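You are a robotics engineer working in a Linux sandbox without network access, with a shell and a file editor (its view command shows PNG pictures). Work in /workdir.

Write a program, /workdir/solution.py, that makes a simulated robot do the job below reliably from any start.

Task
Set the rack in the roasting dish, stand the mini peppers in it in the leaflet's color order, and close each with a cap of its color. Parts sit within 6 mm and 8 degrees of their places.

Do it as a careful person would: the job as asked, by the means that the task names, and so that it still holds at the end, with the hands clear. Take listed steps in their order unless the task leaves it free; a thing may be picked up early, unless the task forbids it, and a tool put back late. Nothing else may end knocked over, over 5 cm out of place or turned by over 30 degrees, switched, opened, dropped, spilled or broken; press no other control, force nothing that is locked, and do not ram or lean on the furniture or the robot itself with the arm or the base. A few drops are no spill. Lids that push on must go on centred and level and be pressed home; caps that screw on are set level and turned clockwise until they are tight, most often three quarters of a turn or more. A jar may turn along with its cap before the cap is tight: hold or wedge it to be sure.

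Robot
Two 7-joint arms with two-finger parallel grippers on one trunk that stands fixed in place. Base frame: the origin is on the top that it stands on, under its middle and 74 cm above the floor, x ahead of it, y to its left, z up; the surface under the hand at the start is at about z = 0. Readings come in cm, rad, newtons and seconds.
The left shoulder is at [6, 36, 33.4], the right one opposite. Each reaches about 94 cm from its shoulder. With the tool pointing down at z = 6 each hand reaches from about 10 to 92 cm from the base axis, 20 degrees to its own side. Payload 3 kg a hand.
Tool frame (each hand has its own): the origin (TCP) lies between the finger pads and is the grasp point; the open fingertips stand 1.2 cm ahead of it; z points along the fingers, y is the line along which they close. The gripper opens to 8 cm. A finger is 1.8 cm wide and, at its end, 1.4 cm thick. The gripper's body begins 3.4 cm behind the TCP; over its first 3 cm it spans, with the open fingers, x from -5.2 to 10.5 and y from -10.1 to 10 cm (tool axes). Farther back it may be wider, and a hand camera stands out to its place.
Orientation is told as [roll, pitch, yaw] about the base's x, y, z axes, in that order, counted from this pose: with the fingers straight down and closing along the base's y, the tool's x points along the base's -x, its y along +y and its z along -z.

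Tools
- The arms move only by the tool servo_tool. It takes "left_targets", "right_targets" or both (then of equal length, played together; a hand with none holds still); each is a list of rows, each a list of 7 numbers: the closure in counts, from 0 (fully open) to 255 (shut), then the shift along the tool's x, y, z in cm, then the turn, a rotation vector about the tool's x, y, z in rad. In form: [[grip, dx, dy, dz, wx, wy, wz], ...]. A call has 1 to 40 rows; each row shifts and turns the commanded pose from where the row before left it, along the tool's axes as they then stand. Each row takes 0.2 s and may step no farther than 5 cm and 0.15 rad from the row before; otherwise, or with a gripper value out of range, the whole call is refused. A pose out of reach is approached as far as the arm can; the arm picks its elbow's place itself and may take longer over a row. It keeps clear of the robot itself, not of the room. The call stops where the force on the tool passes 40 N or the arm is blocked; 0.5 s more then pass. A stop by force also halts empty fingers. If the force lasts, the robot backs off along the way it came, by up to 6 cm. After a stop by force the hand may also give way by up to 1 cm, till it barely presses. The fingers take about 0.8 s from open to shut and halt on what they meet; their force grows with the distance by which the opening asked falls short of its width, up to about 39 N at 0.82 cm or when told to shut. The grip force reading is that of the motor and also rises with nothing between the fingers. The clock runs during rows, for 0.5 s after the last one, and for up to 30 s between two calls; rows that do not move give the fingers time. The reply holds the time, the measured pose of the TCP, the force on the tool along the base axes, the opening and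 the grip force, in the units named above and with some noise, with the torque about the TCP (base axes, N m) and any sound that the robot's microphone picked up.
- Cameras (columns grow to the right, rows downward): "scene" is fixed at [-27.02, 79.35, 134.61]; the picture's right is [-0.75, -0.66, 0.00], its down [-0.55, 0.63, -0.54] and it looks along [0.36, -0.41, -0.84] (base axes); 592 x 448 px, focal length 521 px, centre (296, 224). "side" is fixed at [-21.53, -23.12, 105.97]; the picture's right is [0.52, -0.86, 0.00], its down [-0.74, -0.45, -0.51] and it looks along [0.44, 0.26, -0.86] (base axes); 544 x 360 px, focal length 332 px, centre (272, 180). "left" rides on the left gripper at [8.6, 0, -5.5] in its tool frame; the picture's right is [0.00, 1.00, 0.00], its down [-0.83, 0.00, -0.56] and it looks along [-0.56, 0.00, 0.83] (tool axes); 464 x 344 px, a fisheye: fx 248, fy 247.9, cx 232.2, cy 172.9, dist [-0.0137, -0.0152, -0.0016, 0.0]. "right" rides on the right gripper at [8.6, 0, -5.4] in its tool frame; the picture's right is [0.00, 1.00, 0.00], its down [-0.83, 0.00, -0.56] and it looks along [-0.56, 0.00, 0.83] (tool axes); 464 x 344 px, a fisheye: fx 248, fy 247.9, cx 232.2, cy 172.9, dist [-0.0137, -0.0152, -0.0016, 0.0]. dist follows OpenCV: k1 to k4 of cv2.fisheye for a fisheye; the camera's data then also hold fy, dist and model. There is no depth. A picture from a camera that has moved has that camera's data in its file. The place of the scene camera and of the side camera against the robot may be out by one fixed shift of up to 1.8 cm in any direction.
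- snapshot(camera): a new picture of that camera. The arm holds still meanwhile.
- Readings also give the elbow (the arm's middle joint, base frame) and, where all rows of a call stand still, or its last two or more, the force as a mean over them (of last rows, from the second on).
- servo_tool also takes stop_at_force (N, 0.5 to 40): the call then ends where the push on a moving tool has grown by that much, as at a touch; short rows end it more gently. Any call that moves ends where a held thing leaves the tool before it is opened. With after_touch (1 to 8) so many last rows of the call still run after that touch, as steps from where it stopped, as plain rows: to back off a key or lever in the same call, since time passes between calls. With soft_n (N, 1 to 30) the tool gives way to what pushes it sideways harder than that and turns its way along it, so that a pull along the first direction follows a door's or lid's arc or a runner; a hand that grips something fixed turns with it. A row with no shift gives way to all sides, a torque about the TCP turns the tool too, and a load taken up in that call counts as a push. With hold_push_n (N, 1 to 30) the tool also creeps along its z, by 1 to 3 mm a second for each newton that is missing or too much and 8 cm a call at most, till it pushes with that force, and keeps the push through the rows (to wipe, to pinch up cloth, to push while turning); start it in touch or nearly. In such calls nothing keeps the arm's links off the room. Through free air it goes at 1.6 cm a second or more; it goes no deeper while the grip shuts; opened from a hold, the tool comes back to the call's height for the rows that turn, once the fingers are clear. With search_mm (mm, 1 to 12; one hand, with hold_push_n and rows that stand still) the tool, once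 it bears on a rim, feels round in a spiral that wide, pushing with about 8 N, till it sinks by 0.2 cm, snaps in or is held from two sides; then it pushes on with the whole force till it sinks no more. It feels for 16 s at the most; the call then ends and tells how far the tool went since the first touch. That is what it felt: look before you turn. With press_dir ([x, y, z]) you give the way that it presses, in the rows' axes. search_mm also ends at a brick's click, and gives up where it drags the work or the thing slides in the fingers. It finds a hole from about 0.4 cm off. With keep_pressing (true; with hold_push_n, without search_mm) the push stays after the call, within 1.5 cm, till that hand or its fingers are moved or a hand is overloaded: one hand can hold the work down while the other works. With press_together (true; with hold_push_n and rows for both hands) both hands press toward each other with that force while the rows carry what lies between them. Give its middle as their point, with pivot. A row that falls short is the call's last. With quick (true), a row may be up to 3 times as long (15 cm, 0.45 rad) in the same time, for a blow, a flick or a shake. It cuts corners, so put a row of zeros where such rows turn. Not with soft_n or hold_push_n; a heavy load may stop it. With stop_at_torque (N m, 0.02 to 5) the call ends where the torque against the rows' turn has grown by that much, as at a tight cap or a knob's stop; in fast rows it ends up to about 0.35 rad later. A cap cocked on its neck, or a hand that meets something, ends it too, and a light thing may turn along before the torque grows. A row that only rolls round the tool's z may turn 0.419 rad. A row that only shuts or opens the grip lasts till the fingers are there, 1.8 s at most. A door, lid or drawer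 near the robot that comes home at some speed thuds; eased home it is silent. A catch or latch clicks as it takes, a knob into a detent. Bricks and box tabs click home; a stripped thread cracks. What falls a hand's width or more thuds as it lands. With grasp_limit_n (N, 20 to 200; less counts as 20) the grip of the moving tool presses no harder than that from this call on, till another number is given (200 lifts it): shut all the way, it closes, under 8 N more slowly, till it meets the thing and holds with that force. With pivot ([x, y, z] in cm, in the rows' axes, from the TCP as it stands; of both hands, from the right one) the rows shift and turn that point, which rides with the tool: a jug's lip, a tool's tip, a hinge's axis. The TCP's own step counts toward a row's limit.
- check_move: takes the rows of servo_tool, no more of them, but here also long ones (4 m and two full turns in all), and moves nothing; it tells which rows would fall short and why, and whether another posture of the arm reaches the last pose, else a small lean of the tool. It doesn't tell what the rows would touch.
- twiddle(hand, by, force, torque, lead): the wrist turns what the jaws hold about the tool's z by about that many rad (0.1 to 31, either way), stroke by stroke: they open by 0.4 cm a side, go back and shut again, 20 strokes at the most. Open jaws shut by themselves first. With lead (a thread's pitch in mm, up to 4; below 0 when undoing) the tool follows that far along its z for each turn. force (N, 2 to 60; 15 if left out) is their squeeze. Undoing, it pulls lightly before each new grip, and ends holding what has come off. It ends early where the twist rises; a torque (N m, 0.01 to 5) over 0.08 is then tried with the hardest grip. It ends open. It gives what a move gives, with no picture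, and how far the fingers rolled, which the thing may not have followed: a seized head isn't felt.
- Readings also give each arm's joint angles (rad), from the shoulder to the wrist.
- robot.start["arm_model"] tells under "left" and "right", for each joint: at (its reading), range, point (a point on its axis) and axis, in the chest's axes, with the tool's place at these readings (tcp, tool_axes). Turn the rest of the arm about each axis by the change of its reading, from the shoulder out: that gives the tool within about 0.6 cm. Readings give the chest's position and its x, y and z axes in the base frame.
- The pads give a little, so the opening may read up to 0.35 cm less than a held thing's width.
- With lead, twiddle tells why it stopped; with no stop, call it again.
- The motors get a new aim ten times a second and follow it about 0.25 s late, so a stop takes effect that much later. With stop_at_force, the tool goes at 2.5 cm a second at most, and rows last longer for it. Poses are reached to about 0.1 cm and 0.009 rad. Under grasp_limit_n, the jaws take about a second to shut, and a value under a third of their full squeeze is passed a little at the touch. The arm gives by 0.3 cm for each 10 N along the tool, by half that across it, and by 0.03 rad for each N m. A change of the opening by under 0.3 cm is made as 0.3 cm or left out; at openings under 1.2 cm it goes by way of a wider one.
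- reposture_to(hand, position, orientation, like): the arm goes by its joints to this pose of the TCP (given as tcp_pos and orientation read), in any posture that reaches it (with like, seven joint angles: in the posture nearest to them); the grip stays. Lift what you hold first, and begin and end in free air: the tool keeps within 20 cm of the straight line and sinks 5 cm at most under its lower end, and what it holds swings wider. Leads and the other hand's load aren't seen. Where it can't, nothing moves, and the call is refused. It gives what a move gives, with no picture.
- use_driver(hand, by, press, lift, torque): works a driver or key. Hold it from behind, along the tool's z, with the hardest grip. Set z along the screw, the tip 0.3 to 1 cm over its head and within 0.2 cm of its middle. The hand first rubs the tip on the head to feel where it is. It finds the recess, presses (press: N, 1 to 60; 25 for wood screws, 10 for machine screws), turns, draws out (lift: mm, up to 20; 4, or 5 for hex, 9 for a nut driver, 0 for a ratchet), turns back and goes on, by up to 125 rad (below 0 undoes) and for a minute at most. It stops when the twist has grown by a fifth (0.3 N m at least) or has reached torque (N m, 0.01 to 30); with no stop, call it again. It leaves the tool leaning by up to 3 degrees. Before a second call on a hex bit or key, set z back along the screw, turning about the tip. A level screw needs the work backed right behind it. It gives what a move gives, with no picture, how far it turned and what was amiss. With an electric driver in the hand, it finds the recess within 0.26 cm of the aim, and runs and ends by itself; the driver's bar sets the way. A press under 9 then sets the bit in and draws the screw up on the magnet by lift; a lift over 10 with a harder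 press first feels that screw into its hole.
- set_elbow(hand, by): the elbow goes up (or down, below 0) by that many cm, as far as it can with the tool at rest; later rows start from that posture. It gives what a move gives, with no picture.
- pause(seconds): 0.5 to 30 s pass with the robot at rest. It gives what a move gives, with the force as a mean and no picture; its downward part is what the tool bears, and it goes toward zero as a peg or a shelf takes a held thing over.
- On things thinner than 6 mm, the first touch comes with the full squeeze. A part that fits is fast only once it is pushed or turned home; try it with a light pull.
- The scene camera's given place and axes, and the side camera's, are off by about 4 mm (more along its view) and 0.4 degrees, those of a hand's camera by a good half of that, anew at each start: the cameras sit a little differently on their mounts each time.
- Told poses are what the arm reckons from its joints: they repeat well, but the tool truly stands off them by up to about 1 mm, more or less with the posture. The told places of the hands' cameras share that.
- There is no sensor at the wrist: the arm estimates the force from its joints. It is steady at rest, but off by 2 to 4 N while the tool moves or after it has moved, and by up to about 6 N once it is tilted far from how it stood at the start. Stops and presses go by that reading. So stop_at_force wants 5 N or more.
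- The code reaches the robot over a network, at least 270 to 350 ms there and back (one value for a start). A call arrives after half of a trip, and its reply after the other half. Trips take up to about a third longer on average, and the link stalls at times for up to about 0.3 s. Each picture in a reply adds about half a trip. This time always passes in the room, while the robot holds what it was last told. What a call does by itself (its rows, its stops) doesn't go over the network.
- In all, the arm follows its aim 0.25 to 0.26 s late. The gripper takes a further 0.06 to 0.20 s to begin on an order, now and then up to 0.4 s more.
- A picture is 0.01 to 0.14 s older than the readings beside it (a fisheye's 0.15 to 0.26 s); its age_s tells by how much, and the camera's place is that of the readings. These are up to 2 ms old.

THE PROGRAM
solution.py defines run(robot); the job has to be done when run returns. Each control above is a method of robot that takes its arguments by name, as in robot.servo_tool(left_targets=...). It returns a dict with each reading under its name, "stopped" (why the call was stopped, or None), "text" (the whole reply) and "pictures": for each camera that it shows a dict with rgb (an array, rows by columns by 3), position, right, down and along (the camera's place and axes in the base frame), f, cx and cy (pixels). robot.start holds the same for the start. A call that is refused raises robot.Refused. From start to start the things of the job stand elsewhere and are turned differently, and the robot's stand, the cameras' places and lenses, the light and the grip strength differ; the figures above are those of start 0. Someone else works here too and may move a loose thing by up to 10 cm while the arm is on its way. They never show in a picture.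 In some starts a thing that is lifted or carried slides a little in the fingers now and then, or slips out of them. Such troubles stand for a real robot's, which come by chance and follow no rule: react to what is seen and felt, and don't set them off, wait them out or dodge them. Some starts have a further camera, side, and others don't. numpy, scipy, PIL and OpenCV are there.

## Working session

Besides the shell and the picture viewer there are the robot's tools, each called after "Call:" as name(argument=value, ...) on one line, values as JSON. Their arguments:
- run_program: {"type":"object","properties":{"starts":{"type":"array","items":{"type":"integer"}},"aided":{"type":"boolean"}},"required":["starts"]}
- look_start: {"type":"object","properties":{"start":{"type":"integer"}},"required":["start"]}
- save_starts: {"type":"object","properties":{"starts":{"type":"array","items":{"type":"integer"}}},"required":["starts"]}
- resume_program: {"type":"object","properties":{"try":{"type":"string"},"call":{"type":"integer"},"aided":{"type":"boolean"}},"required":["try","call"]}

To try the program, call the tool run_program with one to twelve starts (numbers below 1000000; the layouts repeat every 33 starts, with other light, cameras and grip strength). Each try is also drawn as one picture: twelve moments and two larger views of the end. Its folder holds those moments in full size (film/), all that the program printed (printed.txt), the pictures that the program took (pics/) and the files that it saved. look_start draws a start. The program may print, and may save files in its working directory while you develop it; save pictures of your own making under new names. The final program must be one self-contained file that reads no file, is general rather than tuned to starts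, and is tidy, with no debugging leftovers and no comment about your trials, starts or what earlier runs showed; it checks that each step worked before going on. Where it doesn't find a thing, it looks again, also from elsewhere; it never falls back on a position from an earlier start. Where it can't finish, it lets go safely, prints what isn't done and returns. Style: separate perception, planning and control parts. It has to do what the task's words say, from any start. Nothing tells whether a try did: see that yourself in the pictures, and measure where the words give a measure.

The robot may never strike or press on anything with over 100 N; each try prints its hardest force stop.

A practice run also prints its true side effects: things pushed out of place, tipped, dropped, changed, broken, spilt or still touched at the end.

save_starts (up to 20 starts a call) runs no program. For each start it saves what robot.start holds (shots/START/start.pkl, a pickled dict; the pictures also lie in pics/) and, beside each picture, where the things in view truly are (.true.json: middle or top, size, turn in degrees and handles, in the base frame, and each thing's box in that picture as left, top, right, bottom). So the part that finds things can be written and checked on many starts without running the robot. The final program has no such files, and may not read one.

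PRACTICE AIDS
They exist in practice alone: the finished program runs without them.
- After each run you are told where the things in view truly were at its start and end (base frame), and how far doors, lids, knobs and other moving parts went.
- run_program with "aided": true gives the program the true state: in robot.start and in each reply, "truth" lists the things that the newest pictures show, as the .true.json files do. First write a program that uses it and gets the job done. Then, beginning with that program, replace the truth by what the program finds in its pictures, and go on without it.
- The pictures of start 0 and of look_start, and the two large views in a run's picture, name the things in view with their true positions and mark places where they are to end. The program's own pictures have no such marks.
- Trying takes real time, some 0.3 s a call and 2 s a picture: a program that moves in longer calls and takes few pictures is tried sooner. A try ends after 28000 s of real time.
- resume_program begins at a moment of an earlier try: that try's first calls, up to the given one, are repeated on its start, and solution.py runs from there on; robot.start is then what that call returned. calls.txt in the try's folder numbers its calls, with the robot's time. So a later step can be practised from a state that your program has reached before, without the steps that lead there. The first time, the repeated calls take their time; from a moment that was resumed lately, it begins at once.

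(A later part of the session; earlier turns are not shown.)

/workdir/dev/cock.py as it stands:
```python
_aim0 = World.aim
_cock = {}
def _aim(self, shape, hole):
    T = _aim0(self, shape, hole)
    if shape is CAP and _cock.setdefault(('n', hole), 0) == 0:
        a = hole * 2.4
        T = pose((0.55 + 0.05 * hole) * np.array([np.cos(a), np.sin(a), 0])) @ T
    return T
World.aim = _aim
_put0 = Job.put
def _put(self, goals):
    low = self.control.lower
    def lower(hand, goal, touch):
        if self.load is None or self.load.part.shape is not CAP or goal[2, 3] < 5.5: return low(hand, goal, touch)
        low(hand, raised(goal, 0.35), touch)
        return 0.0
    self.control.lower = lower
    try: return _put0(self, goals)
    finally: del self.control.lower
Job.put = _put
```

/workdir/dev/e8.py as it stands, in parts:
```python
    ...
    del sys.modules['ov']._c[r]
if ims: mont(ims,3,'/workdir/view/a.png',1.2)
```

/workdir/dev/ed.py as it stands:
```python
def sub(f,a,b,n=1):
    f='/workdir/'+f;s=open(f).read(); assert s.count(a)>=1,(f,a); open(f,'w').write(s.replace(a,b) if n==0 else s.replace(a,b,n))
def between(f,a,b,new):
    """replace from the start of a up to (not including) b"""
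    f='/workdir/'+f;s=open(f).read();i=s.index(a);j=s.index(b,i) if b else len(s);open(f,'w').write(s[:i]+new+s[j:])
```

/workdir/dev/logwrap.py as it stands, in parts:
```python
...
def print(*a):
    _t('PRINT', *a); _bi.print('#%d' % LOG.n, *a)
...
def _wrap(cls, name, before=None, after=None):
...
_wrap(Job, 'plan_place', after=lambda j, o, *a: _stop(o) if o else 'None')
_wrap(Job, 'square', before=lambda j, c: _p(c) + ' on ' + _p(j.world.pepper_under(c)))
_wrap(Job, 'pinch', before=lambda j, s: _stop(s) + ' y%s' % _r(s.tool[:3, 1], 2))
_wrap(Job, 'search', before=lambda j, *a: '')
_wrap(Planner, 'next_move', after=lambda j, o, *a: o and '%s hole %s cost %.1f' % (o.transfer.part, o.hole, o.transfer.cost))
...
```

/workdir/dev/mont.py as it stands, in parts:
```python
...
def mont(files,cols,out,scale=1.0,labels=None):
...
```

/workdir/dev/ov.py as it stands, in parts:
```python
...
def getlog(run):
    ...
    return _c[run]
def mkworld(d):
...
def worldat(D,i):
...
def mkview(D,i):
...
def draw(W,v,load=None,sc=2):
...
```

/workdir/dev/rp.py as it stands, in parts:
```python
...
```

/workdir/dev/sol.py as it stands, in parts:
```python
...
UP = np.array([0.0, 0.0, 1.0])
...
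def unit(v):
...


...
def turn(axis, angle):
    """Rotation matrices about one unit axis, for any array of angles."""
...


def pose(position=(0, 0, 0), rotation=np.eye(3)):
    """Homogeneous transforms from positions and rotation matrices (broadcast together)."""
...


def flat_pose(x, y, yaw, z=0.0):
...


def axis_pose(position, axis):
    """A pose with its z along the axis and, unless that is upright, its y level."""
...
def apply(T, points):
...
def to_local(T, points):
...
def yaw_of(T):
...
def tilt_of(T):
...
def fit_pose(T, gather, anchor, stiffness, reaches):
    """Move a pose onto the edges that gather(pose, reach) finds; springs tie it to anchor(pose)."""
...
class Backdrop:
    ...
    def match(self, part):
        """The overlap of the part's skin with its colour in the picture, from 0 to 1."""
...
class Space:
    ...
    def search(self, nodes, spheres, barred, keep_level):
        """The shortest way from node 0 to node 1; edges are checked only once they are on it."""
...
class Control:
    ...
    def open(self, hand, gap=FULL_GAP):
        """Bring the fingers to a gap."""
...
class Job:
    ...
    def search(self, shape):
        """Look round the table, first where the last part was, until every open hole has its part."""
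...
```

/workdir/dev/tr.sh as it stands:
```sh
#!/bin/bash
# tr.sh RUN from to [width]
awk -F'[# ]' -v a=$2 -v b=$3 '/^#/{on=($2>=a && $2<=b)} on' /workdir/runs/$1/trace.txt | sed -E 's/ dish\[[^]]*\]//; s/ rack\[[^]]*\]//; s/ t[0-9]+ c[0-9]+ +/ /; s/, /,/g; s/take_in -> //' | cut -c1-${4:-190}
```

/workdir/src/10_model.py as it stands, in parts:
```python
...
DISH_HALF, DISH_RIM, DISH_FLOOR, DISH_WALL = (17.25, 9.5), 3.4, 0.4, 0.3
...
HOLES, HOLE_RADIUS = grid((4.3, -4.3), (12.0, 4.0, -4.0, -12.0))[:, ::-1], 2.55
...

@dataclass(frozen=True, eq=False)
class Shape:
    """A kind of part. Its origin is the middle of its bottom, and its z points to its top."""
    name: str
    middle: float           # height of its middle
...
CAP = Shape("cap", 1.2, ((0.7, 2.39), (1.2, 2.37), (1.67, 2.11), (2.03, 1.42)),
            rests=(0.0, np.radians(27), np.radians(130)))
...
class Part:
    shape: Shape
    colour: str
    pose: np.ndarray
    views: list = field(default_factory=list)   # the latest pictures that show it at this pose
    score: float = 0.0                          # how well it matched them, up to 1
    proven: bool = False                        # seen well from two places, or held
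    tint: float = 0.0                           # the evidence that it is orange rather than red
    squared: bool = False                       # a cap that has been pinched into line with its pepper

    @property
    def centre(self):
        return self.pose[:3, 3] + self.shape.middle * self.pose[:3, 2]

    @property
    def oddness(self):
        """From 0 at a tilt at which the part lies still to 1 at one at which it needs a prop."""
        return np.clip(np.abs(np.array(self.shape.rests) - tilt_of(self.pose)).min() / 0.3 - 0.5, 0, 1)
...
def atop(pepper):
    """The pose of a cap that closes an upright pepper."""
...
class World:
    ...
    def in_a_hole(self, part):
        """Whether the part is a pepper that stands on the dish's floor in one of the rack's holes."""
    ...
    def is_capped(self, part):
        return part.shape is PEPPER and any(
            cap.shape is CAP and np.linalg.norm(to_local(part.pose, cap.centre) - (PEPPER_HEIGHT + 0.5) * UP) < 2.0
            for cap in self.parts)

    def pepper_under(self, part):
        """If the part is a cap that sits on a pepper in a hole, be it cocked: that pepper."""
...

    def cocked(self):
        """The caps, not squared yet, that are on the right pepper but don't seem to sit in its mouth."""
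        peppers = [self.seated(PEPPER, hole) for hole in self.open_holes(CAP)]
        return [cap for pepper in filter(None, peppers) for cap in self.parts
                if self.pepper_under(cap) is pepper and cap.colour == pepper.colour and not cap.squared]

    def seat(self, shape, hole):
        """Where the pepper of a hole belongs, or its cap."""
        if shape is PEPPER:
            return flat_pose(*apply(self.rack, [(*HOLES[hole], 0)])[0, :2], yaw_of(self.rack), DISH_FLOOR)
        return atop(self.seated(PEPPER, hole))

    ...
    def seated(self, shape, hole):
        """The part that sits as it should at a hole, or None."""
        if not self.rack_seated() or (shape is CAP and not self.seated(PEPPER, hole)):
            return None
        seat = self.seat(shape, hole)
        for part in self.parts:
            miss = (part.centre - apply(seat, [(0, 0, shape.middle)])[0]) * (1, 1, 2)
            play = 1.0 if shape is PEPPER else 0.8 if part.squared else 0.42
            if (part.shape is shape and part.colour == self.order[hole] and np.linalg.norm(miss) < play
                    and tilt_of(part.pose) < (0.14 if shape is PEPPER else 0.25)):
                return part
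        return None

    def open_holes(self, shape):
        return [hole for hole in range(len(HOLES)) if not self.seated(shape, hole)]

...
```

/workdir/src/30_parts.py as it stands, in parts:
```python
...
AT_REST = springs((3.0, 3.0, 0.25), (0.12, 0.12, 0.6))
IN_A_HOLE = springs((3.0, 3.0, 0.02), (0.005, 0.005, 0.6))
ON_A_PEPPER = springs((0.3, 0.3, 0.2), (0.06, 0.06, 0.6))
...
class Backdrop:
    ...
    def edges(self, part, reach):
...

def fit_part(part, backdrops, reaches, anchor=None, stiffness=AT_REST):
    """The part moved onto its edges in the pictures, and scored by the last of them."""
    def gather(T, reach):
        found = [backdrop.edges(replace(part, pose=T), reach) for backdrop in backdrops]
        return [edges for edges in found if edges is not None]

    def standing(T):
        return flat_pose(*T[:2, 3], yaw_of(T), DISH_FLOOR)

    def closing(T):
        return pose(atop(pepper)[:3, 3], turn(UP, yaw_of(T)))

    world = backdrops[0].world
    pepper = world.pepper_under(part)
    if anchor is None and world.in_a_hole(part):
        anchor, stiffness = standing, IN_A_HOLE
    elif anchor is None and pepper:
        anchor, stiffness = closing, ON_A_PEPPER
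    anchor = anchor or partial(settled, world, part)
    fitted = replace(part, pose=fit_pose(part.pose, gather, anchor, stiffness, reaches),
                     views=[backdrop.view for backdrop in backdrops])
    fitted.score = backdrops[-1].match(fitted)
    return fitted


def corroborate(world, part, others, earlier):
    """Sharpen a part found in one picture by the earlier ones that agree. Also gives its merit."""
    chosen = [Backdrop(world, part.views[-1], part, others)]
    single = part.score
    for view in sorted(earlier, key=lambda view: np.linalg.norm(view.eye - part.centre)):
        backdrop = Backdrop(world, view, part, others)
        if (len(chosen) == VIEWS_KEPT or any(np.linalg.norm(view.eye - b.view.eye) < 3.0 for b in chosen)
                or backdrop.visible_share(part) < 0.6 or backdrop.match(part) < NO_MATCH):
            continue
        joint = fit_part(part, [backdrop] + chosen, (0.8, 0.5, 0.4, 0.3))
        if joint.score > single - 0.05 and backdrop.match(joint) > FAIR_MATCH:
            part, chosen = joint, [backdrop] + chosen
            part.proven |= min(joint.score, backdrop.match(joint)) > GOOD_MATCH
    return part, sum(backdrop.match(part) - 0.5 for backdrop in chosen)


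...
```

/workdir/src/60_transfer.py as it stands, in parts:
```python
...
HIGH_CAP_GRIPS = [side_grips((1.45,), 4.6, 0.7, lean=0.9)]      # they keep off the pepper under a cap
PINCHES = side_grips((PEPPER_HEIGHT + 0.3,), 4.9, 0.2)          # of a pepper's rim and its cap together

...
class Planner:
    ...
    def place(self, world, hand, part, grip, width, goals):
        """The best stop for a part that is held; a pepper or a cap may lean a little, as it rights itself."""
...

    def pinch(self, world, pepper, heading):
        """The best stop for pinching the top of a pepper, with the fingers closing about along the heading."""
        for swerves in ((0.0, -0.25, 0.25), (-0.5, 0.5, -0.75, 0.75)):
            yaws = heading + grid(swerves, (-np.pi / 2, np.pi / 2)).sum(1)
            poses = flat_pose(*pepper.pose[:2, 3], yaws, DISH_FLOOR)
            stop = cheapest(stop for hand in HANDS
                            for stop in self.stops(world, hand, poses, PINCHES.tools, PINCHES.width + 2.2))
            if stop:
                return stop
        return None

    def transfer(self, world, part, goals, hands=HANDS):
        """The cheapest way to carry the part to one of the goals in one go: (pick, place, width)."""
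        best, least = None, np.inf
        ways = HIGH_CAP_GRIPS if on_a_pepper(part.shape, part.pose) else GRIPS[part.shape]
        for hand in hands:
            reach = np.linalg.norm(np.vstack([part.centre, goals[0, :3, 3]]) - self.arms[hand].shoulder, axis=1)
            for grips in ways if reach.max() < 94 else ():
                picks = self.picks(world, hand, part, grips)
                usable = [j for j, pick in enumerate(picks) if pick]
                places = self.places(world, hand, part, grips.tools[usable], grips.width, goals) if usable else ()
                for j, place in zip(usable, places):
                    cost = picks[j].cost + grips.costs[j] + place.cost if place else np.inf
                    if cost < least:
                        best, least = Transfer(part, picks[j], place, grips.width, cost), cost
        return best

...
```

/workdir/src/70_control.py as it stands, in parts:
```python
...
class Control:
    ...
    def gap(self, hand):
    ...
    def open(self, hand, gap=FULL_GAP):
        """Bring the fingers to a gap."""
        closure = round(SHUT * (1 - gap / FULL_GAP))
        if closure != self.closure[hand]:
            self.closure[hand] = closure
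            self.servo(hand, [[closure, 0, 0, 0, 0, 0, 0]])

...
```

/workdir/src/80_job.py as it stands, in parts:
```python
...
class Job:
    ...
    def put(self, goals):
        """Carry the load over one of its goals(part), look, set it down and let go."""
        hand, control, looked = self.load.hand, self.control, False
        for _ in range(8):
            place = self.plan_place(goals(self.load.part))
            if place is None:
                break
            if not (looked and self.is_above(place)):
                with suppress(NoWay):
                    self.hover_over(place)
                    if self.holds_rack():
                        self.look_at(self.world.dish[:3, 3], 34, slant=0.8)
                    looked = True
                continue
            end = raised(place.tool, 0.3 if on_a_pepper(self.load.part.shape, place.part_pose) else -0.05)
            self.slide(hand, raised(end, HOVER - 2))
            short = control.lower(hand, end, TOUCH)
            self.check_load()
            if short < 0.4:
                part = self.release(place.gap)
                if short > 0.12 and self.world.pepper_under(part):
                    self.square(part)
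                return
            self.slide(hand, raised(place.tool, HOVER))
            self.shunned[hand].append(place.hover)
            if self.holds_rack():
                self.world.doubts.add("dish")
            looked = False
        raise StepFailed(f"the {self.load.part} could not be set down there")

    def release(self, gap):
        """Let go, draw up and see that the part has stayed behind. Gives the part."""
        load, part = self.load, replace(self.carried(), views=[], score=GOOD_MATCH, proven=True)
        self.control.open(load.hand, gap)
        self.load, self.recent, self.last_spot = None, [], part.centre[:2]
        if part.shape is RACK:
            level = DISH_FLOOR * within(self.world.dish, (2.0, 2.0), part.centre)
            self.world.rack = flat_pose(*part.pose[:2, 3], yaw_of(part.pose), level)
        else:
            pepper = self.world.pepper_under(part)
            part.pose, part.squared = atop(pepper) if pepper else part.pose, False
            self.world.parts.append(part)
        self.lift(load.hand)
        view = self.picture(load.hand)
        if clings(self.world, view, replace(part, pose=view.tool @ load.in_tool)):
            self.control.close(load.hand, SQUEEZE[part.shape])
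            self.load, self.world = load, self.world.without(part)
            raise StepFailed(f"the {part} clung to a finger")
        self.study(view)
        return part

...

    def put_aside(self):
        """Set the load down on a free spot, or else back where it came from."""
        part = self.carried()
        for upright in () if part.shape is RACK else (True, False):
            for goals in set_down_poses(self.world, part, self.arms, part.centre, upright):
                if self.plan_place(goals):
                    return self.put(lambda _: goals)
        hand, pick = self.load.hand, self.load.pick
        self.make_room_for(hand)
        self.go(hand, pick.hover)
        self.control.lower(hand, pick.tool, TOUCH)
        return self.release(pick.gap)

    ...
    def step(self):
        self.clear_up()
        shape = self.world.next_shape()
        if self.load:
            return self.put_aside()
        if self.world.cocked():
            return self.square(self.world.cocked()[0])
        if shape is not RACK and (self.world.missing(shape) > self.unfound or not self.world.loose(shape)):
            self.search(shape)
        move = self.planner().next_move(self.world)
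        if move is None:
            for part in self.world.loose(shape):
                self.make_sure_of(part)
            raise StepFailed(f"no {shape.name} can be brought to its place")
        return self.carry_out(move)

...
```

```bash
cd /workdir && export OMP_NUM_THREADS=1 && cat > dev/caps.py <<'E'
"""caps.py RUN...: what happened to the caps on peppers"""
from rp import *
import re
for run in sys.argv[1:]:
    D=getlog(run);print('==',run);ev=[]
    for l in open(f'/workdir/runs/{run}/trace.txt'):
        m=re.match(r'#(\d+) t\d+ c\d+ (square|pinch|release \w+ cap|take \w+ cap|PRINT)(.*)',l)
        if m and not (m[2].startswith('take') and float(re.search(r'c\[[^,]*,[^,]*, ([^\]]*)\]',l)[1])<5): ev.append((int(m[1]),1,(m[2]+m[3].split('|')[0]).replace(', ',',')[:125]))
    last={}
    for i,(t,h,r) in enumerate(D['log']):
        tr=r.get('truth') or []
        for x in tr:
            if 'cap' in x['name'] and 5.5<x['centre'][2]<9.5:
                peps=[p for p in tr if 'mini' in p['name'] and np.linalg.norm(np.subtract(p['centre'],x['centre'])[:2])<2.5]
                key=(round(x['centre'][0]/8+.1),round(x['centre'][1]/8+.1));val=(tuple(x['centre']),x['tilt'])
                if last.get(key)!=val: last[key]=val;ev.append((int(t[1:]),0,f"     TRUE {x['name'][:6]} {x['centre']} tilt {x['tilt']} pep {peps and (peps[0]['centre'][:2],peps[0]['tilt'])}"))
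    for e in sorted(ev): print(e[0],e[2])
E
cd dev; python3 caps.py 020_start27 020_start3
```

```text
== 020_start27
107 PRINT Trying again: a finger touched something on its way to the yellow pepper.
215 release orange cap c[25.62,29.79,7.1] tilt0 s0.96 v1
218      TRUE orange [25.9, 30.0, 7.8] tilt 13 pep ([26.0, 30.4], 0)
218 square orange cap c[25.78,29.91,6.54] tilt1 s0.99 v1 on orange pepper c[25.98,30.52,3.29] tilt0 s0.86 v3
221 pinch left tcp[26.1,30.6,6.4] z[-0.41,-0.65,-0.64] cost1.4 y[-0.84,0.54,0.0]
227      TRUE orange [25.8, 30.1, 7.7] tilt 13 pep ([26.0, 30.4], 0)
229 pinch left tcp[26.1,30.5,6.5] z[-0.61,0.2,-0.77] cost2.2 y[0.31,0.95,0.0]
235      TRUE orange [26.1, 30.5, 7.3] tilt 0 pep ([26.2, 30.4], 0)
247 release green cap c[26.38,23.63,7.14] tilt0 s0.99 v1
250      TRUE green  [26.5, 23.0, 7.8] tilt 15 pep ([26.6, 22.5], 0)
262 release red cap c[35.0,31.93,7.23] tilt0 s0.87 v1
265 square red cap c[34.99,31.96,6.65] tilt1 s0.99 v1 on red pepper c[34.7,31.43,3.3] tilt0 s0.85 v3
268 pinch left tcp[34.7,31.5,6.5] z[-0.23,-0.25,-0.94] cost0.6 y[-0.74,0.68,0.0]
274      TRUE green  [26.5, 22.9, 7.8] tilt 15 pep ([26.6, 22.5], 0)
276 pinch left tcp[34.8,31.4,6.5] z[-0.33,0.08,-0.94] cost1.6 y[0.24,0.97,0.0]
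282 square green cap c[26.22,23.33,6.7] tilt2 s0.97 v3 on green pepper c[26.58,22.61,3.3] tilt0 s0.97 v3
284 pinch left tcp[26.6,22.5,6.5] z[-0.22,0.45,-0.87] cost0.6 y[0.9,0.45,0.0]
290      TRUE green  [26.5, 22.9, 7.8] tilt 16 pep ([26.7, 22.5], 0)
294 pinch right tcp[26.6,22.6,6.5] z[-0.13,-0.11,-0.98] cost2.2 y[-0.65,0.76,0.0]
300      TRUE green  [26.6, 23.0, 7.8] tilt 16 pep ([26.7, 22.6], 0)
313 release yellow cap c[27.94,14.38,7.19] tilt0 s0.86 v1
316      TRUE yellow [27.6, 14.5, 7.7] tilt 13 pep ([27.3, 14.7], 0)
316 square yellow cap c[27.76,14.46,6.69] tilt0 s0.98 v1 on yellow pepper c[27.26,14.84,3.3] tilt0 s0.95 v3
319 pinch left tcp[27.3,14.8,6.5] z[-0.31,0.13,-0.94] cost0.7 y[0.39,0.92,0.0]
325      TRUE yellow [27.7, 14.5, 7.8] tilt 13 pep ([27.3, 14.7], 0)
327 pinch left tcp[27.3,14.9,6.5] z[-0.27,-0.21,-0.94] cost1.9 y[-0.62,0.79,0.0]
333      TRUE yellow [27.7, 14.3, 7.8] tilt 20 pep ([27.3, 14.7], 0)
336 take green cap c[26.4,23.38,6.68] tilt1 s1.00 v2 
344 release green cap c[26.3,23.62,7.16] tilt0 s0.95 v1
347      TRUE green  [26.7, 23.2, 7.8] tilt 17 pep ([26.8, 22.6], 0)
347 square green cap c[26.72,23.42,6.47] tilt2 s1.00 v1 on green pepper c[26.58,22.61,3.3] tilt0 s0.97 v3
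350 pinch right tcp[26.6,22.6,6.5] z[0.0,0.0,-1.0] cost0.8 y[-0.98,0.17,0.0]
356      TRUE green  [26.6, 23.1, 7.8] tilt 15 pep ([26.6, 22.7], 0)
359 pinch right tcp[26.6,22.6,6.5] z[0.0,0.0,-1.0] cost2.9 y[-0.41,-0.91,0.0]
365      TRUE green  [26.8, 23.3, 7.8] tilt 20 pep ([26.6, 22.6], 0)
368 take yellow cap c[27.91,14.19,6.98] tilt1 s0.95 v3 
378 release yellow cap c[27.86,14.38,7.25] tilt0 s0.97 v1
381      TRUE yellow [27.7, 14.5, 7.8] tilt 16 pep ([27.3, 14.7], 0)
384 take green cap c[26.82,23.65,6.83] tilt0 s0.97 v3 
391 release green cap c[26.38,23.65,7.65] tilt0 s0.84 v1
394      TRUE green  [26.6, 23.2, 7.8] tilt 18 pep ([26.6, 22.7], 0)
394 square yellow cap c[27.8,14.44,6.78] tilt1 s0.92 v2 on yellow pepper c[27.27,14.82,3.3] tilt0 s0.97 v3
397 pinch right tcp[27.3,14.8,6.5] z[0.0,0.0,-1.0] cost0.7 y[-0.36,-0.93,0.0]
403      TRUE yellow [27.7, 14.7, 7.8] tilt 16 pep ([27.3, 14.8], 0)
405 pinch right tcp[27.3,14.8,6.5] z[0.0,0.0,-1.0] cost1.8 y[0.64,-0.77,0.0]
411      TRUE yellow [27.7, 14.5, 7.8] tilt 16 pep ([27.3, 14.8], 0)
411 square green cap c[26.58,23.56,6.97] tilt1 s0.98 v3 on green pepper c[26.63,22.68,3.3] tilt0 s0.98 v3
413 pinch right tcp[26.6,22.7,6.5] z[0.0,0.0,-1.0] cost1.0 y[0.98,-0.19,0.0]
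419      TRUE green  [26.6, 23.2, 7.8] tilt 17 pep ([26.6, 22.7], 0)
421 pinch right tcp[26.6,22.7,6.5] z[0.0,0.0,-1.0] cost2.5 y[0.31,-0.95,0.0]
427      TRUE green  [26.5, 23.2, 7.8] tilt 17 pep ([26.6, 22.7], 0)
430 take yellow cap c[27.96,14.42,6.94] tilt2 s0.96 v3 
440 release yellow cap c[27.95,14.43,7.17] tilt0 s0.95 v1
443      TRUE yellow [27.7, 14.6, 7.8] tilt 16 pep ([27.3, 14.8], 0)
446 take green cap c[26.45,23.53,6.98] tilt1 s0.98 v3 
453 release green cap c[26.34,23.57,7.46] tilt1 s0.90 v1
456      TRUE green  [26.5, 23.2, 7.8] tilt 16 pep ([26.6, 22.7], 0)
456 square yellow cap c[27.85,14.55,6.83] tilt1 s0.94 v2 on yellow pepper c[27.33,14.85,3.3] tilt0 s0.97 v2
460 pinch left tcp[27.4,14.8,6.5] z[-0.33,0.09,-0.94] cost0.8 y[0.26,0.96,0.0]
466      TRUE yellow [27.7, 14.7, 7.8] tilt 16 pep ([27.3, 14.8], 0)
468 pinch left tcp[27.3,14.8,6.5] z[0.09,0.33,-0.94] cost1.8 y[0.96,-0.26,0.0]
474      TRUE yellow [27.6, 14.6, 7.8] tilt 15 pep ([27.2, 14.8], 0)
474 square green cap c[26.36,23.64,6.9] tilt1 s1.00 v3 on green pepper c[26.61,22.67,3.3] tilt0 s0.99 v3
476 pinch left tcp[26.6,22.6,6.5] z[-0.17,0.3,-0.94] cost2.0 y[0.87,0.49,0.0]
482      TRUE green  [26.4, 23.1, 7.8] tilt 16 pep ([26.6, 22.7], 0)
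488 pinch right tcp[26.6,22.7,6.5] z[0.0,0.0,-1.0] cost2.6 y[-0.01,1.0,0.0]
494      TRUE green  [26.5, 23.3, 7.8] tilt 18 pep ([26.6, 22.7], 0)
496 PRINT Not in place: orange cap 1,green cap 2,yellow cap 3,red cap 5,yellow cap 6.
== 020_start3
196 release orange cap c[24.25,28.99,7.21] tilt3 s0.92 v1
199      TRUE orange [24.4, 29.3, 7.8] tilt 16 pep ([24.6, 29.8], 0)
215 release green cap c[25.38,22.83,7.2] tilt0 s0.95 v1
218      TRUE green  [25.5, 22.3, 7.7] tilt 13 pep ([25.5, 21.9], 0)
218 square orange cap c[24.41,29.26,6.51] tilt1 s0.93 v1 on orange pepper c[24.74,29.88,3.3] tilt0 s0.96 v3
221 pinch left tcp[24.8,30.0,6.4] z[-0.51,-0.57,-0.64] cost1.5 y[-0.74,0.67,0.0]
227      TRUE orange [24.5, 29.3, 7.8] tilt 17 pep ([24.8, 29.8], 0)
232 pinch right tcp[24.8,29.9,6.5] z[-0.13,0.12,-0.98] cost2.6 y[-0.67,-0.74,0.0]
238      TRUE orange [24.5, 29.3, 7.8] tilt 19 pep ([24.8, 29.8], 0)
238 square green cap c[25.49,22.64,6.97] tilt2 s0.95 v3 on green pepper c[25.52,22.15,3.3] tilt0 s0.99 v1
240 pinch right tcp[25.5,22.1,6.5] z[-0.05,0.17,-0.98] cost1.2 y[-0.95,-0.3,0.0]
250 pinch right tcp[25.5,22.1,6.5] z[-0.16,0.07,-0.98] cost1.8 y[-0.43,-0.9,0.0]
256      TRUE green  [25.6, 22.4, 7.7] tilt 13 pep ([25.7, 22.0], 0)
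269 release red cap c[33.62,31.74,7.23] tilt0 s0.92 v1
272 square red cap c[33.59,31.64,6.64] tilt1 s0.95 v1 on red pepper c[33.18,31.04,3.29] tilt0 s0.97 v3
275 pinch left tcp[33.2,31.1,6.5] z[-0.26,-0.23,-0.94] cost0.7 y[-0.66,0.75,0.0]
283 pinch left tcp[33.2,31.0,6.5] z[-0.23,0.26,-0.94] cost2.5 y[0.75,0.66,0.0]
294 take orange cap c[24.4,29.21,6.82] tilt1 s0.94 v3 
312 release orange cap c[24.22,29.08,7.15] tilt0 s0.95 v1
315      TRUE orange [24.4, 29.5, 7.8] tilt 17 pep ([24.7, 30.0], 0)
315 square orange cap c[24.52,29.39,6.56] tilt1 s0.95 v1 on orange pepper c[24.74,29.88,3.3] tilt0 s0.96 v3
321 pinch right tcp[24.8,30.0,6.5] z[-0.31,-0.39,-0.87] cost1.8 y[-0.78,0.62,0.0]
327      TRUE orange [24.5, 29.5, 7.8] tilt 16 pep ([24.8, 29.9], 0)
330 pinch right tcp[24.8,29.9,6.5] z[-0.14,0.11,-0.98] cost2.2 y[-0.62,-0.78,0.0]
336      TRUE orange [24.6, 29.7, 7.7] tilt 12 pep ([24.8, 29.9], 0)
339 take green cap c[25.56,22.75,6.98] tilt1 s0.97 v3 
344 PRINT Trying again: the green cap slipped out of the fingers.
348      TRUE green  [25.8, 22.2, 7.3] tilt 0 pep ([25.7, 22.0], 0)
355 take green cap c[25.89,22.38,6.65] tilt1 s1.00 v3 
363 release green cap c[25.28,22.87,7.18] tilt0 s0.97 v1
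366      TRUE green  [25.4, 22.4, 7.8] tilt 16 pep ([25.7, 22.0], 0)
369 take red cap c[33.4,31.59,6.9] tilt2 s0.98 v3 
377 release red cap c[33.58,31.68,7.16] tilt0 s0.90 v1
380 square red cap c[33.57,31.79,6.72] tilt1 s0.98 v1 on red pepper c[33.17,31.07,3.3] tilt0 s0.98 v3
383 pinch left tcp[33.2,31.1,6.5] z[-0.24,-0.25,-0.94] cost0.9 y[-0.72,0.69,0.0]
391 pinch left tcp[33.2,31.0,6.5] z[-0.3,0.17,-0.94] cost2.0 y[0.49,0.87,0.0]
397 square green cap c[26.06,22.59,6.53] tilt2 s0.90 v3 on green pepper c[25.52,22.15,3.3] tilt0 s0.99 v1
401 pinch right tcp[25.5,22.1,6.5] z[0.0,0.0,-1.0] cost1.9 y[-0.8,0.6,0.0]
407      TRUE green  [25.2, 22.5, 7.8] tilt 14 pep ([25.6, 22.1], 0)
409 pinch right tcp[25.5,22.1,6.5] z[0.0,0.0,-1.0] cost0.9 y[-0.91,-0.42,0.0]
415      TRUE green  [25.4, 22.4, 7.8] tilt 12 pep ([25.6, 22.1], 0)
424 take green cap c[25.37,22.82,6.94] tilt1 s0.99 v3 
432 release green cap c[25.3,23.07,7.2] tilt0 s0.96 v1
435      TRUE green  [25.4, 22.5, 7.8] tilt 14 pep ([25.5, 22.1], 0)
435 square green cap c[25.27,22.95,6.74] tilt0 s0.97 v1 on green pepper c[25.55,22.13,3.3] tilt0 s0.97 v2
438 pinch right tcp[25.5,22.1,6.5] z[0.0,0.0,-1.0] cost0.9 y[-1.0,-0.08,0.0]
444      TRUE green  [25.5, 22.5, 7.7] tilt 13 pep ([25.6, 22.1], 0)
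446 pinch right tcp[25.5,22.1,6.5] z[0.0,0.0,-1.0] cost2.1 y[-0.55,0.84,0.0]
452      TRUE green  [25.6, 22.1, 7.3] tilt 0 pep ([25.5, 22.1], 0)
456 take red cap c[33.62,31.56,6.8] tilt3 s0.98 v3 
464 release red cap c[33.58,31.62,7.21] tilt1 s0.91 v1
468 PRINT Not in place: orange cap 1,green cap 2,yellow cap 3,red cap 4,red cap 5,yellow cap 6.
```

```bash
cd /workdir && python3 - <<'E'
import re,glob
n=0
for f in sorted(glob.glob('runs/01[6-9]*/trace.txt')):
    L=open(f).read().split('\n')
    for i,l in enumerate(L):
        m=re.search(r'release (\w+) cap c\[[^,]*, [^,]*, ([^\]]*)\]',l)
        if m and float(m[2])>6:
            n+=1
            if 'STOP' in L[i-1] or float(m[2])>6.92:
                pp=[x for x in L[i-5:i] if 'plan_place' in x][-1]
                z=float(re.search(r'tcp\[[^,]*, [^,]*, ([^\]]*)\]',pp)[1]);z2=float(re.search(r'left|right',L[i-1]) and re.search(r'\[[^,]*, [^,]*, ([^\]]*)\]',L[i-1])[1])
                print(f[5:17],l.split()[0],m[2],'short %.2f'%(z2-z-0.3),'STOP' in L[i-1])
print(n)
E
```

```text
016_start10/ #237 6.91 short 0.13 True
016_start10/ #303 6.84 short 0.06 True
016_start17/ #402 6.88 short 0.07 True
016_start17/ #417 6.99 short 0.22 False
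016_start3/t #221 7.07 short 0.22 True
016_start3/t #235 6.95 short 0.11 False
016_start3/t #278 6.95 short 0.17 False
016_start3/t #318 7.05 short 0.25 True
016_start3/t #384 6.84 short 0.07 True
016_start7/t #280 6.86 short 0.11 True
016_start7/t #330 6.93 short 0.17 False
016_start9/t #260 7.02 short 0.17 True
017_start11/ #196 6.92 short 0.16 True
017_start11/ #237 6.98 short 0.19 True
017_start5/t #301 6.85 short 0.09 True
017_start8/t #204 6.98 short 0.19 True
017_start8/t #295 6.84 short -0.00 True
018_start14/ #213 6.94 short 0.10 False
018_start15/ #291 6.93 short 0.10 False
018_start16/ #319 6.88 short 0.09 True
018_start18/ #248 6.96 short 0.13 True
018_start18/ #308 6.8 short 0.05 True
018_start21/ #346 6.84 short 0.02 True
018_start23/ #232 6.93 short 0.14 False
019_start25/ #218 6.92 short 0.16 True
019_start25/ #327 6.89 short 0.08 True
019_start26/ #343 6.96 short 0.17 False
019_start27/ #280 6.94 short 0.09 True
019_start29/ #266 6.81 short -0.03 True
019_start29/ #346 6.92 short 0.13 True
019_start31/ #221 6.93 short 0.12 True
019_start31/ #302 6.95 short 0.16 False
019_start31/ #344 6.88 short 0.08 True
019_start32/ #397 6.81 short -0.03 True
019_start32/ #543 6.83 short -0.00 True
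224
```

```bash
cd /workdir && export OMP_NUM_THREADS=1 && cat > dev/x.py <<'E'
from ed import *
sub('src/10_model.py','''    squared: bool = False                       # a cap that has been pinched into line with its pepper
''','')
between('src/10_model.py','''    def cocked(self):''','''    def seat(self''','')
between('src/10_model.py','''        for part in self.parts:
            miss = (part''','''    def open_holes''','''        for part in self.parts:
            miss = part.centre - apply(seat, [(0, 0, shape.middle)])[0]
            if (part.shape is shape and part.colour == self.order[hole] and np.linalg.norm(miss[:2]) < 0.9
                    and abs(miss[2]) < 0.5 and tilt_of(part.pose) < np.radians(8)):
                return part
        return None

''')
between('src/60_transfer.py','PINCHES = ','''

@dataclass
class Stop''','')
between('src/60_transfer.py','    def pinch(self','    def transfer(self','')
sub('src/80_job.py','''                part = self.release(place.gap)
                if short > 0.12 and self.world.pepper_under(part):
                    self.square(part)
                return
''','''                return self.release(place.gap)
''')
sub('src/80_job.py',''' Gives the part."""''','"""')
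sub('src/80_job.py','''            part.pose, part.squared = atop(pepper) if pepper else part.pose, False
''','''            part.pose = atop(pepper) if pepper else part.pose
''')
between('src/80_job.py','''        return part

    def square(''','''    def put_aside''','\n')
sub('src/80_job.py','''        if self.world.cocked():
            return self.square(self.world.cocked()[0])
''','')
sub('src/70_control.py','''        """Bring the fingers to a gap."""
''','')
between('dev/logwrap.py',"_wrap(Job, 'square'","_wrap(Job, 'search'",'')
between('src/30_parts.py','def fit_part(','def corroborate','''def cocked_if_off(pepper, T):
    """The pose of a cap on a pepper. Off its seat, its plug rides on the rim and tips it back."""
    miss = apply(T, [CAP.middle * UP])[0] - apply(atop(pepper), [CAP.middle * UP])[0]
    if np.linalg.norm(miss * (1, 1, 2)) < 0.42:
        return T
    miss[2], axis = 0.1, unit(UP - 0.28 * unit(miss * (1, 1, 0)))
    return axis_pose(atop(pepper)[:3, 3] + miss + CAP.middle * (UP - axis), axis)


def fit_part(part, backdrops, reaches, anchor=None, stiffness=AT_REST):
    """The part moved onto its edges in the pictures, and scored by the last of them."""
    def gather(T, reach):
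        found = [backdrop.edges(replace(part, pose=T), reach) for backdrop in backdrops]
        return [edges for edges in found if edges is not None]

    def standing(T):
        return flat_pose(*T[:2, 3], yaw_of(T), DISH_FLOOR)

    def closing(T):
        return pose(atop(pepper)[:3, 3], turn(UP, yaw_of(T)))

    world = backdrops[0].world
    pepper = None if anchor else world.pepper_under(part)
    if pepper:
        anchor, stiffness = closing, ON_A_PEPPER
    elif anchor is None and world.in_a_hole(part):
        anchor, stiffness = standing, IN_A_HOLE
    T = fit_pose(part.pose, gather, anchor or partial(settled, world, part), stiffness, reaches)
    fitted = replace(part, pose=cocked_if_off(pepper, T) if pepper else T,
                     views=[backdrop.view for backdrop in backdrops])
    fitted.score = backdrops[-1].match(fitted)
    return fitted


''')
E
cd dev && python3 x.py && python3 - <<'E'
s=open('/workdir/dev/cock.py').read()
s=s.replace("_cock.setdefault(('n', hole), 0) == 0","hole not in _cock")
s=s.replace("or goal[2, 3] < 5.5: return","or goal[2, 3] < 5.5 or _hole(self, goal) in _cock: return")
s=s.replace("        return 0.0\n","        _cock[_hole(self, goal)] = 1\n        return 0.0\n")
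s+='''
def _hole(job, goal):
    return int(np.argmin(np.linalg.norm(to_local(job.world.rack, goal[:3, 3])[:2] - HOLES, axis=1)))
'''
open('/workdir/dev/cock.py','w').write(s)
E
python3 build.py cock logwrap && python3 lint.py; grep -n "in_a_hole\|is_capped\|pepper_under" ../src/*.py | cut -c1-170; cd ..; dev/tr.sh 020_start32 150 157 170; dev/tr.sh 020_start27 101 108 170;  dev/tr.sh 020_start32 188 194 170
```

```text
undefined set()
unused []
long [] lines 2469
../src/10_model.py:104:    def in_a_hole(self, part):
../src/10_model.py:110:    def is_capped(self, part):
../src/10_model.py:115:    def pepper_under(self, part):
../src/10_model.py:118:            for pepper in filter(self.in_a_hole, self.parts):
../src/30_parts.py:201:    pepper = None if anchor else world.pepper_under(part)
../src/30_parts.py:204:    elif anchor is None and world.in_a_hole(part):
../src/30_parts.py:300:    if (backdrop.visible_share(part) < 0.7 or world.is_capped(part)
../src/30_parts.py:301:            or (world.pepper_under(part) and distance > CLOSE_RANGE)):
../src/30_parts.py:309:    if (not matches or fresh.oddness > 0.5) and not (seen_closer or world.in_a_hole(part) or world.pepper_under(part)):
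../src/30_parts.py:335:    for pepper in [part for part in world.parts if world.in_a_hole(part) and not world.is_capped(part)]:
../src/30_parts.py:349:        if part and all(part.score > rival.score and not world.is_capped(rival) for rival in rivals):
../src/35_eyes.py:96:    if any(map(world.in_a_hole, world.parts)):
../src/80_job.py:372:            pepper = self.world.pepper_under(part)
#150 repos left [13.45,-23.03,13.27] gap 5.85 F [1.1,1.0,1.2]   
#151 servo left [13.45,-23.02,13.25] gap 7.36 F [0.7,1.2,1.2]   
#152 pic37 9P 8C
#152 take red pepper c[13.45,-23.15,2.9] tilt1 s0.96 v3 | left tcp[13.5,-23.0,4.3] z[-0.17,-0.3,-0.94] cost1.2 | left tcp[27.7,6.0,4.7] z[-0.31,0.14,-0.94] cost1.8
#153 servo left [13.53,-23.07,10.32] gap 7.36 F [0.9,0.9,3.3]   
#154 servo left [13.47,-23.1,4.86] gap 7.36 F [2.7,-0.4,1.9] {'stop_at_force': 8.0}  STOP stopped in row 16 (left hand): the force on the tool changed by as much as was a
#155 servo left [13.41,-22.97,13.79] gap 7.36 F [0.4,1.7,-0.4]   
#156 pic38 9P 8C
#156 PRINT Trying again: a finger touched something on its way to the red pepper.
#156 search 
#157 repos left [63.04,8.27,43.7] gap 7.36 F [0.5,-0.3,0.4]   
#101 repos left [22.13,-37.66,14.34] gap 6.02 F [1.1,-0.6,-0.1]   
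#102 servo left [22.22,-37.72,14.35] gap 7.31 F [1.3,0.1,-0.7]   
#103 pic28 10P 8C
#103 take yellow pepper c[21.92,-37.99,3.94] tilt2 s0.99 v3 | left tcp[22.2,-37.9,5.2] z[-0.56,-0.34,-0.75] cost2.2 | left tcp[27.3,14.5,4.6] z[-0.21,0.61,-0.77] cost2.7
#104 servo left [22.09,-37.88,11.16] gap 7.31 F [0.1,0.1,-0.8]   
#105 servo left [22.3,-38.02,6.58] gap 7.31 F [0.6,0.0,1.6] {'stop_at_force': 8.0}  STOP stopped in row 15 (left hand): the force on the tool changed by as much as was as
#106 servo left [22.3,-37.96,15.53] gap 7.31 F [0.7,-0.5,-1.6]   
#107 pic29 10P 8C
#107 PRINT Trying again: a finger touched something on its way to the yellow pepper.
#107 search 
#108 repos left [27.76,-29.5,14.1] gap 7.31 F [-0.1,-0.9,-1.4]   
#188 servo left [36.36,6.96,13.69] gap 5.93 F [0.8,-0.4,0.6]   
#189 pic45 9P 8C
#189 next_move -> orange cap hole 7 cost 6.2
#190 repos left [46.67,36.45,22.25] gap 5.93 F [1.6,-2.6,0.9]   
#191 repos left [52.87,61.82,11.84] gap 5.93 F [-1.1,-0.1,1.9]   
#192 servo left [52.81,61.9,11.84] gap 7.02 F [-0.2,1.0,1.5]   
#193 pic46 9P 8C
#193 PRINT Trying again: the orange cap can't be taken as it lies.
#193 next_move -> orange cap hole 7 cost 4.6
#194 repos left [52.9,61.91,11.9] gap 7.02 F [-0.1,-0.6,2.0]   
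```

```bash
cd /workdir && export OMP_NUM_THREADS=1 && grep -E "^#(154|105) " runs/020_start32/trace.txt runs/020_start27/trace.txt | grep TEXT | cut -c1-400; cat dev/hits.sh; dev/hits.sh runs/020*; dev/tr.sh 020_start32 156 178 150 | grep -v repos; dev/tr.sh 020_start27 107 125 150 | grep -v repos; cat > dev/q.py <<'E'
from rp import *
for run,ii,xy in (('020_start32',(36,37,38),(13.5,-23)),('020_start27',(27,28,29),(22,-38))):
    D=getlog(run)
    for i in ii:
        print(run,i,[(x['name'],x['centre'],x['tilt']) for x in D['log'][i][2]['truth'] if np.linalg.norm(np.subtract(x['centre'][:2],xy))<11])
ims=[]
for run,i in (('020_start32',37),('020_start32',38),('020_start27',28),('020_start27',29)):
    D=getlog(run);ims.append(draw(mkworld(worldat(D,i)),mkview(D,i)))
mont(ims,4,'/workdir/view/a.png',0.45,['']*4)
E
cd dev && python3 q.py
```

```text
#!/bin/bash
# contacts, sounds and unusual stops of runs
for r in "$@"; do r=${r#runs/}; awk -v r=$r '/ (repos|servo) /{last=$0} /TEXT/ && !/^#[0-9]+ t[0-9]+ c[0-9]+ TEXT \[.hardest[^,]*,[^,]*\]$/{print r, last, $0} /STOP/ && !/as much as was asked/{print r, $0}' /workdir/runs/$r/trace.txt | sed -E "s/ t[0-9]+ c[0-9]+ +/ /g; s/, /,/g; s/gap [0-9.]+ F \[[^]]*\]//; s/,'hardest.*//; s/; the commanded.*//; s/\(the readings.*//; s/ +/ /g" | cut -c1-170 | head -${N:-6}; done
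020_start27 #362 servo right [26.62,22.59,6.52] STOP stopped in row 1 (right hand): the held thing left the tool
020_start27 #400 servo right [27.33,14.79,6.37] STOP stopped in row 1 (right hand): the held thing left the tool
020_start3 #343 servo right [25.58,22.66,10.92] STOP stopped in row 3 (right hand): the held thing left the tool
020_start32 #287 servo right [25.74,21.91,6.55] STOP stopped in row 1 (right hand): the held thing left the tool
#156 pic38 9P 8C
#156 PRINT Trying again: a finger touched something on its way to the red pepper.
#156 search 
#160 pic39 9P 8C
#160 next_move -> red pepper hole 4 cost 4.8
#164 pic40 9P 8C
#164 take red pepper c[9.02,-16.79,2.83] tilt2 s0.97 v3 | left tcp[9.2,-16.7,4.2] z[-0.32,-0.17,-0.93] cost1.1 | left tcp[27.7,6.0,4.7] z[-0.31,0.14,-
#165 servo left [9.2,-16.71,10.17] gap 7.36 F [-0.1,0.9,2.0]   
#166 servo left [9.18,-16.72,4.23] gap 7.36 F [1.6,-0.3,3.9] {'stop_at_force': 8.0}  
#167 servo left [9.18,-16.72,4.25] gap 4.78 F [0.4,-1.3,2.7] {'grasp_limit_n': 20}  
#168 servo left [9.18,-16.71,13.19] gap 4.78 F [2.3,0.8,-3.0]   
#168 plan_place -> left tcp[27.7,6.0,4.7] z[-0.32,0.14,-0.94] cost1.6
#170 pic41 8P 8C LOAD red pepper c[27.61,5.97,12.27] tilt1 s0.94 v1 intool[-1.48,-0.0,4.09]
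#170 plan_place -> left tcp[27.7,6.1,4.8] z[-0.29,0.21,-0.93] cost0.5
#171 servo left [27.64,6.08,11.73] gap 4.78 F [0.4,0.2,2.5]   
#172 servo left [27.69,6.05,4.74] gap 4.78 F [0.7,-0.5,1.9] {'stop_at_force': 8.0}  
#172 release red pepper c[27.58,6.01,3.29] tilt0 s0.94 v1
#173 servo left [27.69,6.05,4.75] gap 5.98 F [0.6,-0.7,2.8]   
#174 servo left [27.74,6.05,13.78] gap 5.98 F [1.9,0.3,-0.7]   
#175 pic42 9P 8C
#175 next_move -> orange pepper hole 0 cost 3.5
#177 servo left [29.86,-18.83,14.25] gap 7.28 F [2.1,0.6,0.8]   
#178 pic43 9P 8C
#178 take orange pepper c[29.83,-18.65,3.95] tilt2 s0.98 v3 | left tcp[29.9,-18.7,5.3] z[-0.12,0.17,-0.98] cost0.7 | left tcp[36.1,6.9,4.7] z[-0.14,0.
#107 pic29 10P 8C
#107 PRINT Trying again: a finger touched something on its way to the yellow pepper.
#107 search 
#113 pic30 10P 8C
#113 next_move -> yellow pepper hole 5 cost 5.2
#115 servo right [26.96,-34.76,14.22] gap 7.31 F [2.7,-2.2,1.3]   
#116 pic31 10P 8C
#116 take yellow pepper c[26.79,-34.75,3.84] tilt1 s0.99 v3 | right tcp[27.0,-34.7,5.2] z[-0.51,-0.11,-0.85] cost1.1 | right tcp[27.3,14.6,4.6] z[-0.1
#117 servo right [27.04,-34.7,11.11] gap 7.31 F [1.2,-2.6,0.2]   
#118 servo right [27.07,-34.79,5.18] gap 7.31 F [1.4,-1.6,0.9] {'stop_at_force': 8.0}  
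#119 servo right [27.07,-34.8,5.17] gap 4.76 F [1.5,-2.1,0.9] {'grasp_limit_n': 20}  
#120 servo right [26.92,-34.76,14.16] gap 4.76 F [2.4,-2.4,-0.4]   
#120 plan_place -> right tcp[27.5,14.7,4.6] z[-0.49,0.1,-0.87] cost3.0
#122 pic32 9P 8C LOAD yellow pepper c[27.39,14.89,11.97] tilt3 s0.97 v1 intool[-2.13,0.01,3.98]
#122 plan_place -> right tcp[27.4,14.5,4.9] z[-0.48,0.14,-0.87] cost1.3
#123 servo right [27.28,14.42,11.94] gap 4.76 F [0.3,-2.2,-0.2]   
#124 servo right [27.36,14.46,4.79] gap 4.76 F [1.5,-3.3,0.5] {'stop_at_force': 8.0}  
#124 release yellow pepper c[27.28,14.74,3.18] tilt0 s0.97 v1
#125 servo right [27.37,14.45,4.79] gap 5.98 F [1.5,-3.2,1.3]   
020_start32 36 [('red mini pepper', [13.5, -23.1, 2.8], 0)]
020_start32 37 [('red mini pepper', [13.5, -23.1, 2.8], 0)]
020_start32 38 [('red mini pepper', [9.1, -16.7, 2.8], 0)]
020_start27 27 [('yellow mini pepper', [22.1, -38.1, 3.8], 0)]
020_start27 28 [('yellow mini pepper', [22.1, -38.1, 3.8], 0)]
020_start27 29 [('yellow mini pepper', [26.9, -34.8, 3.8], 0)]
```

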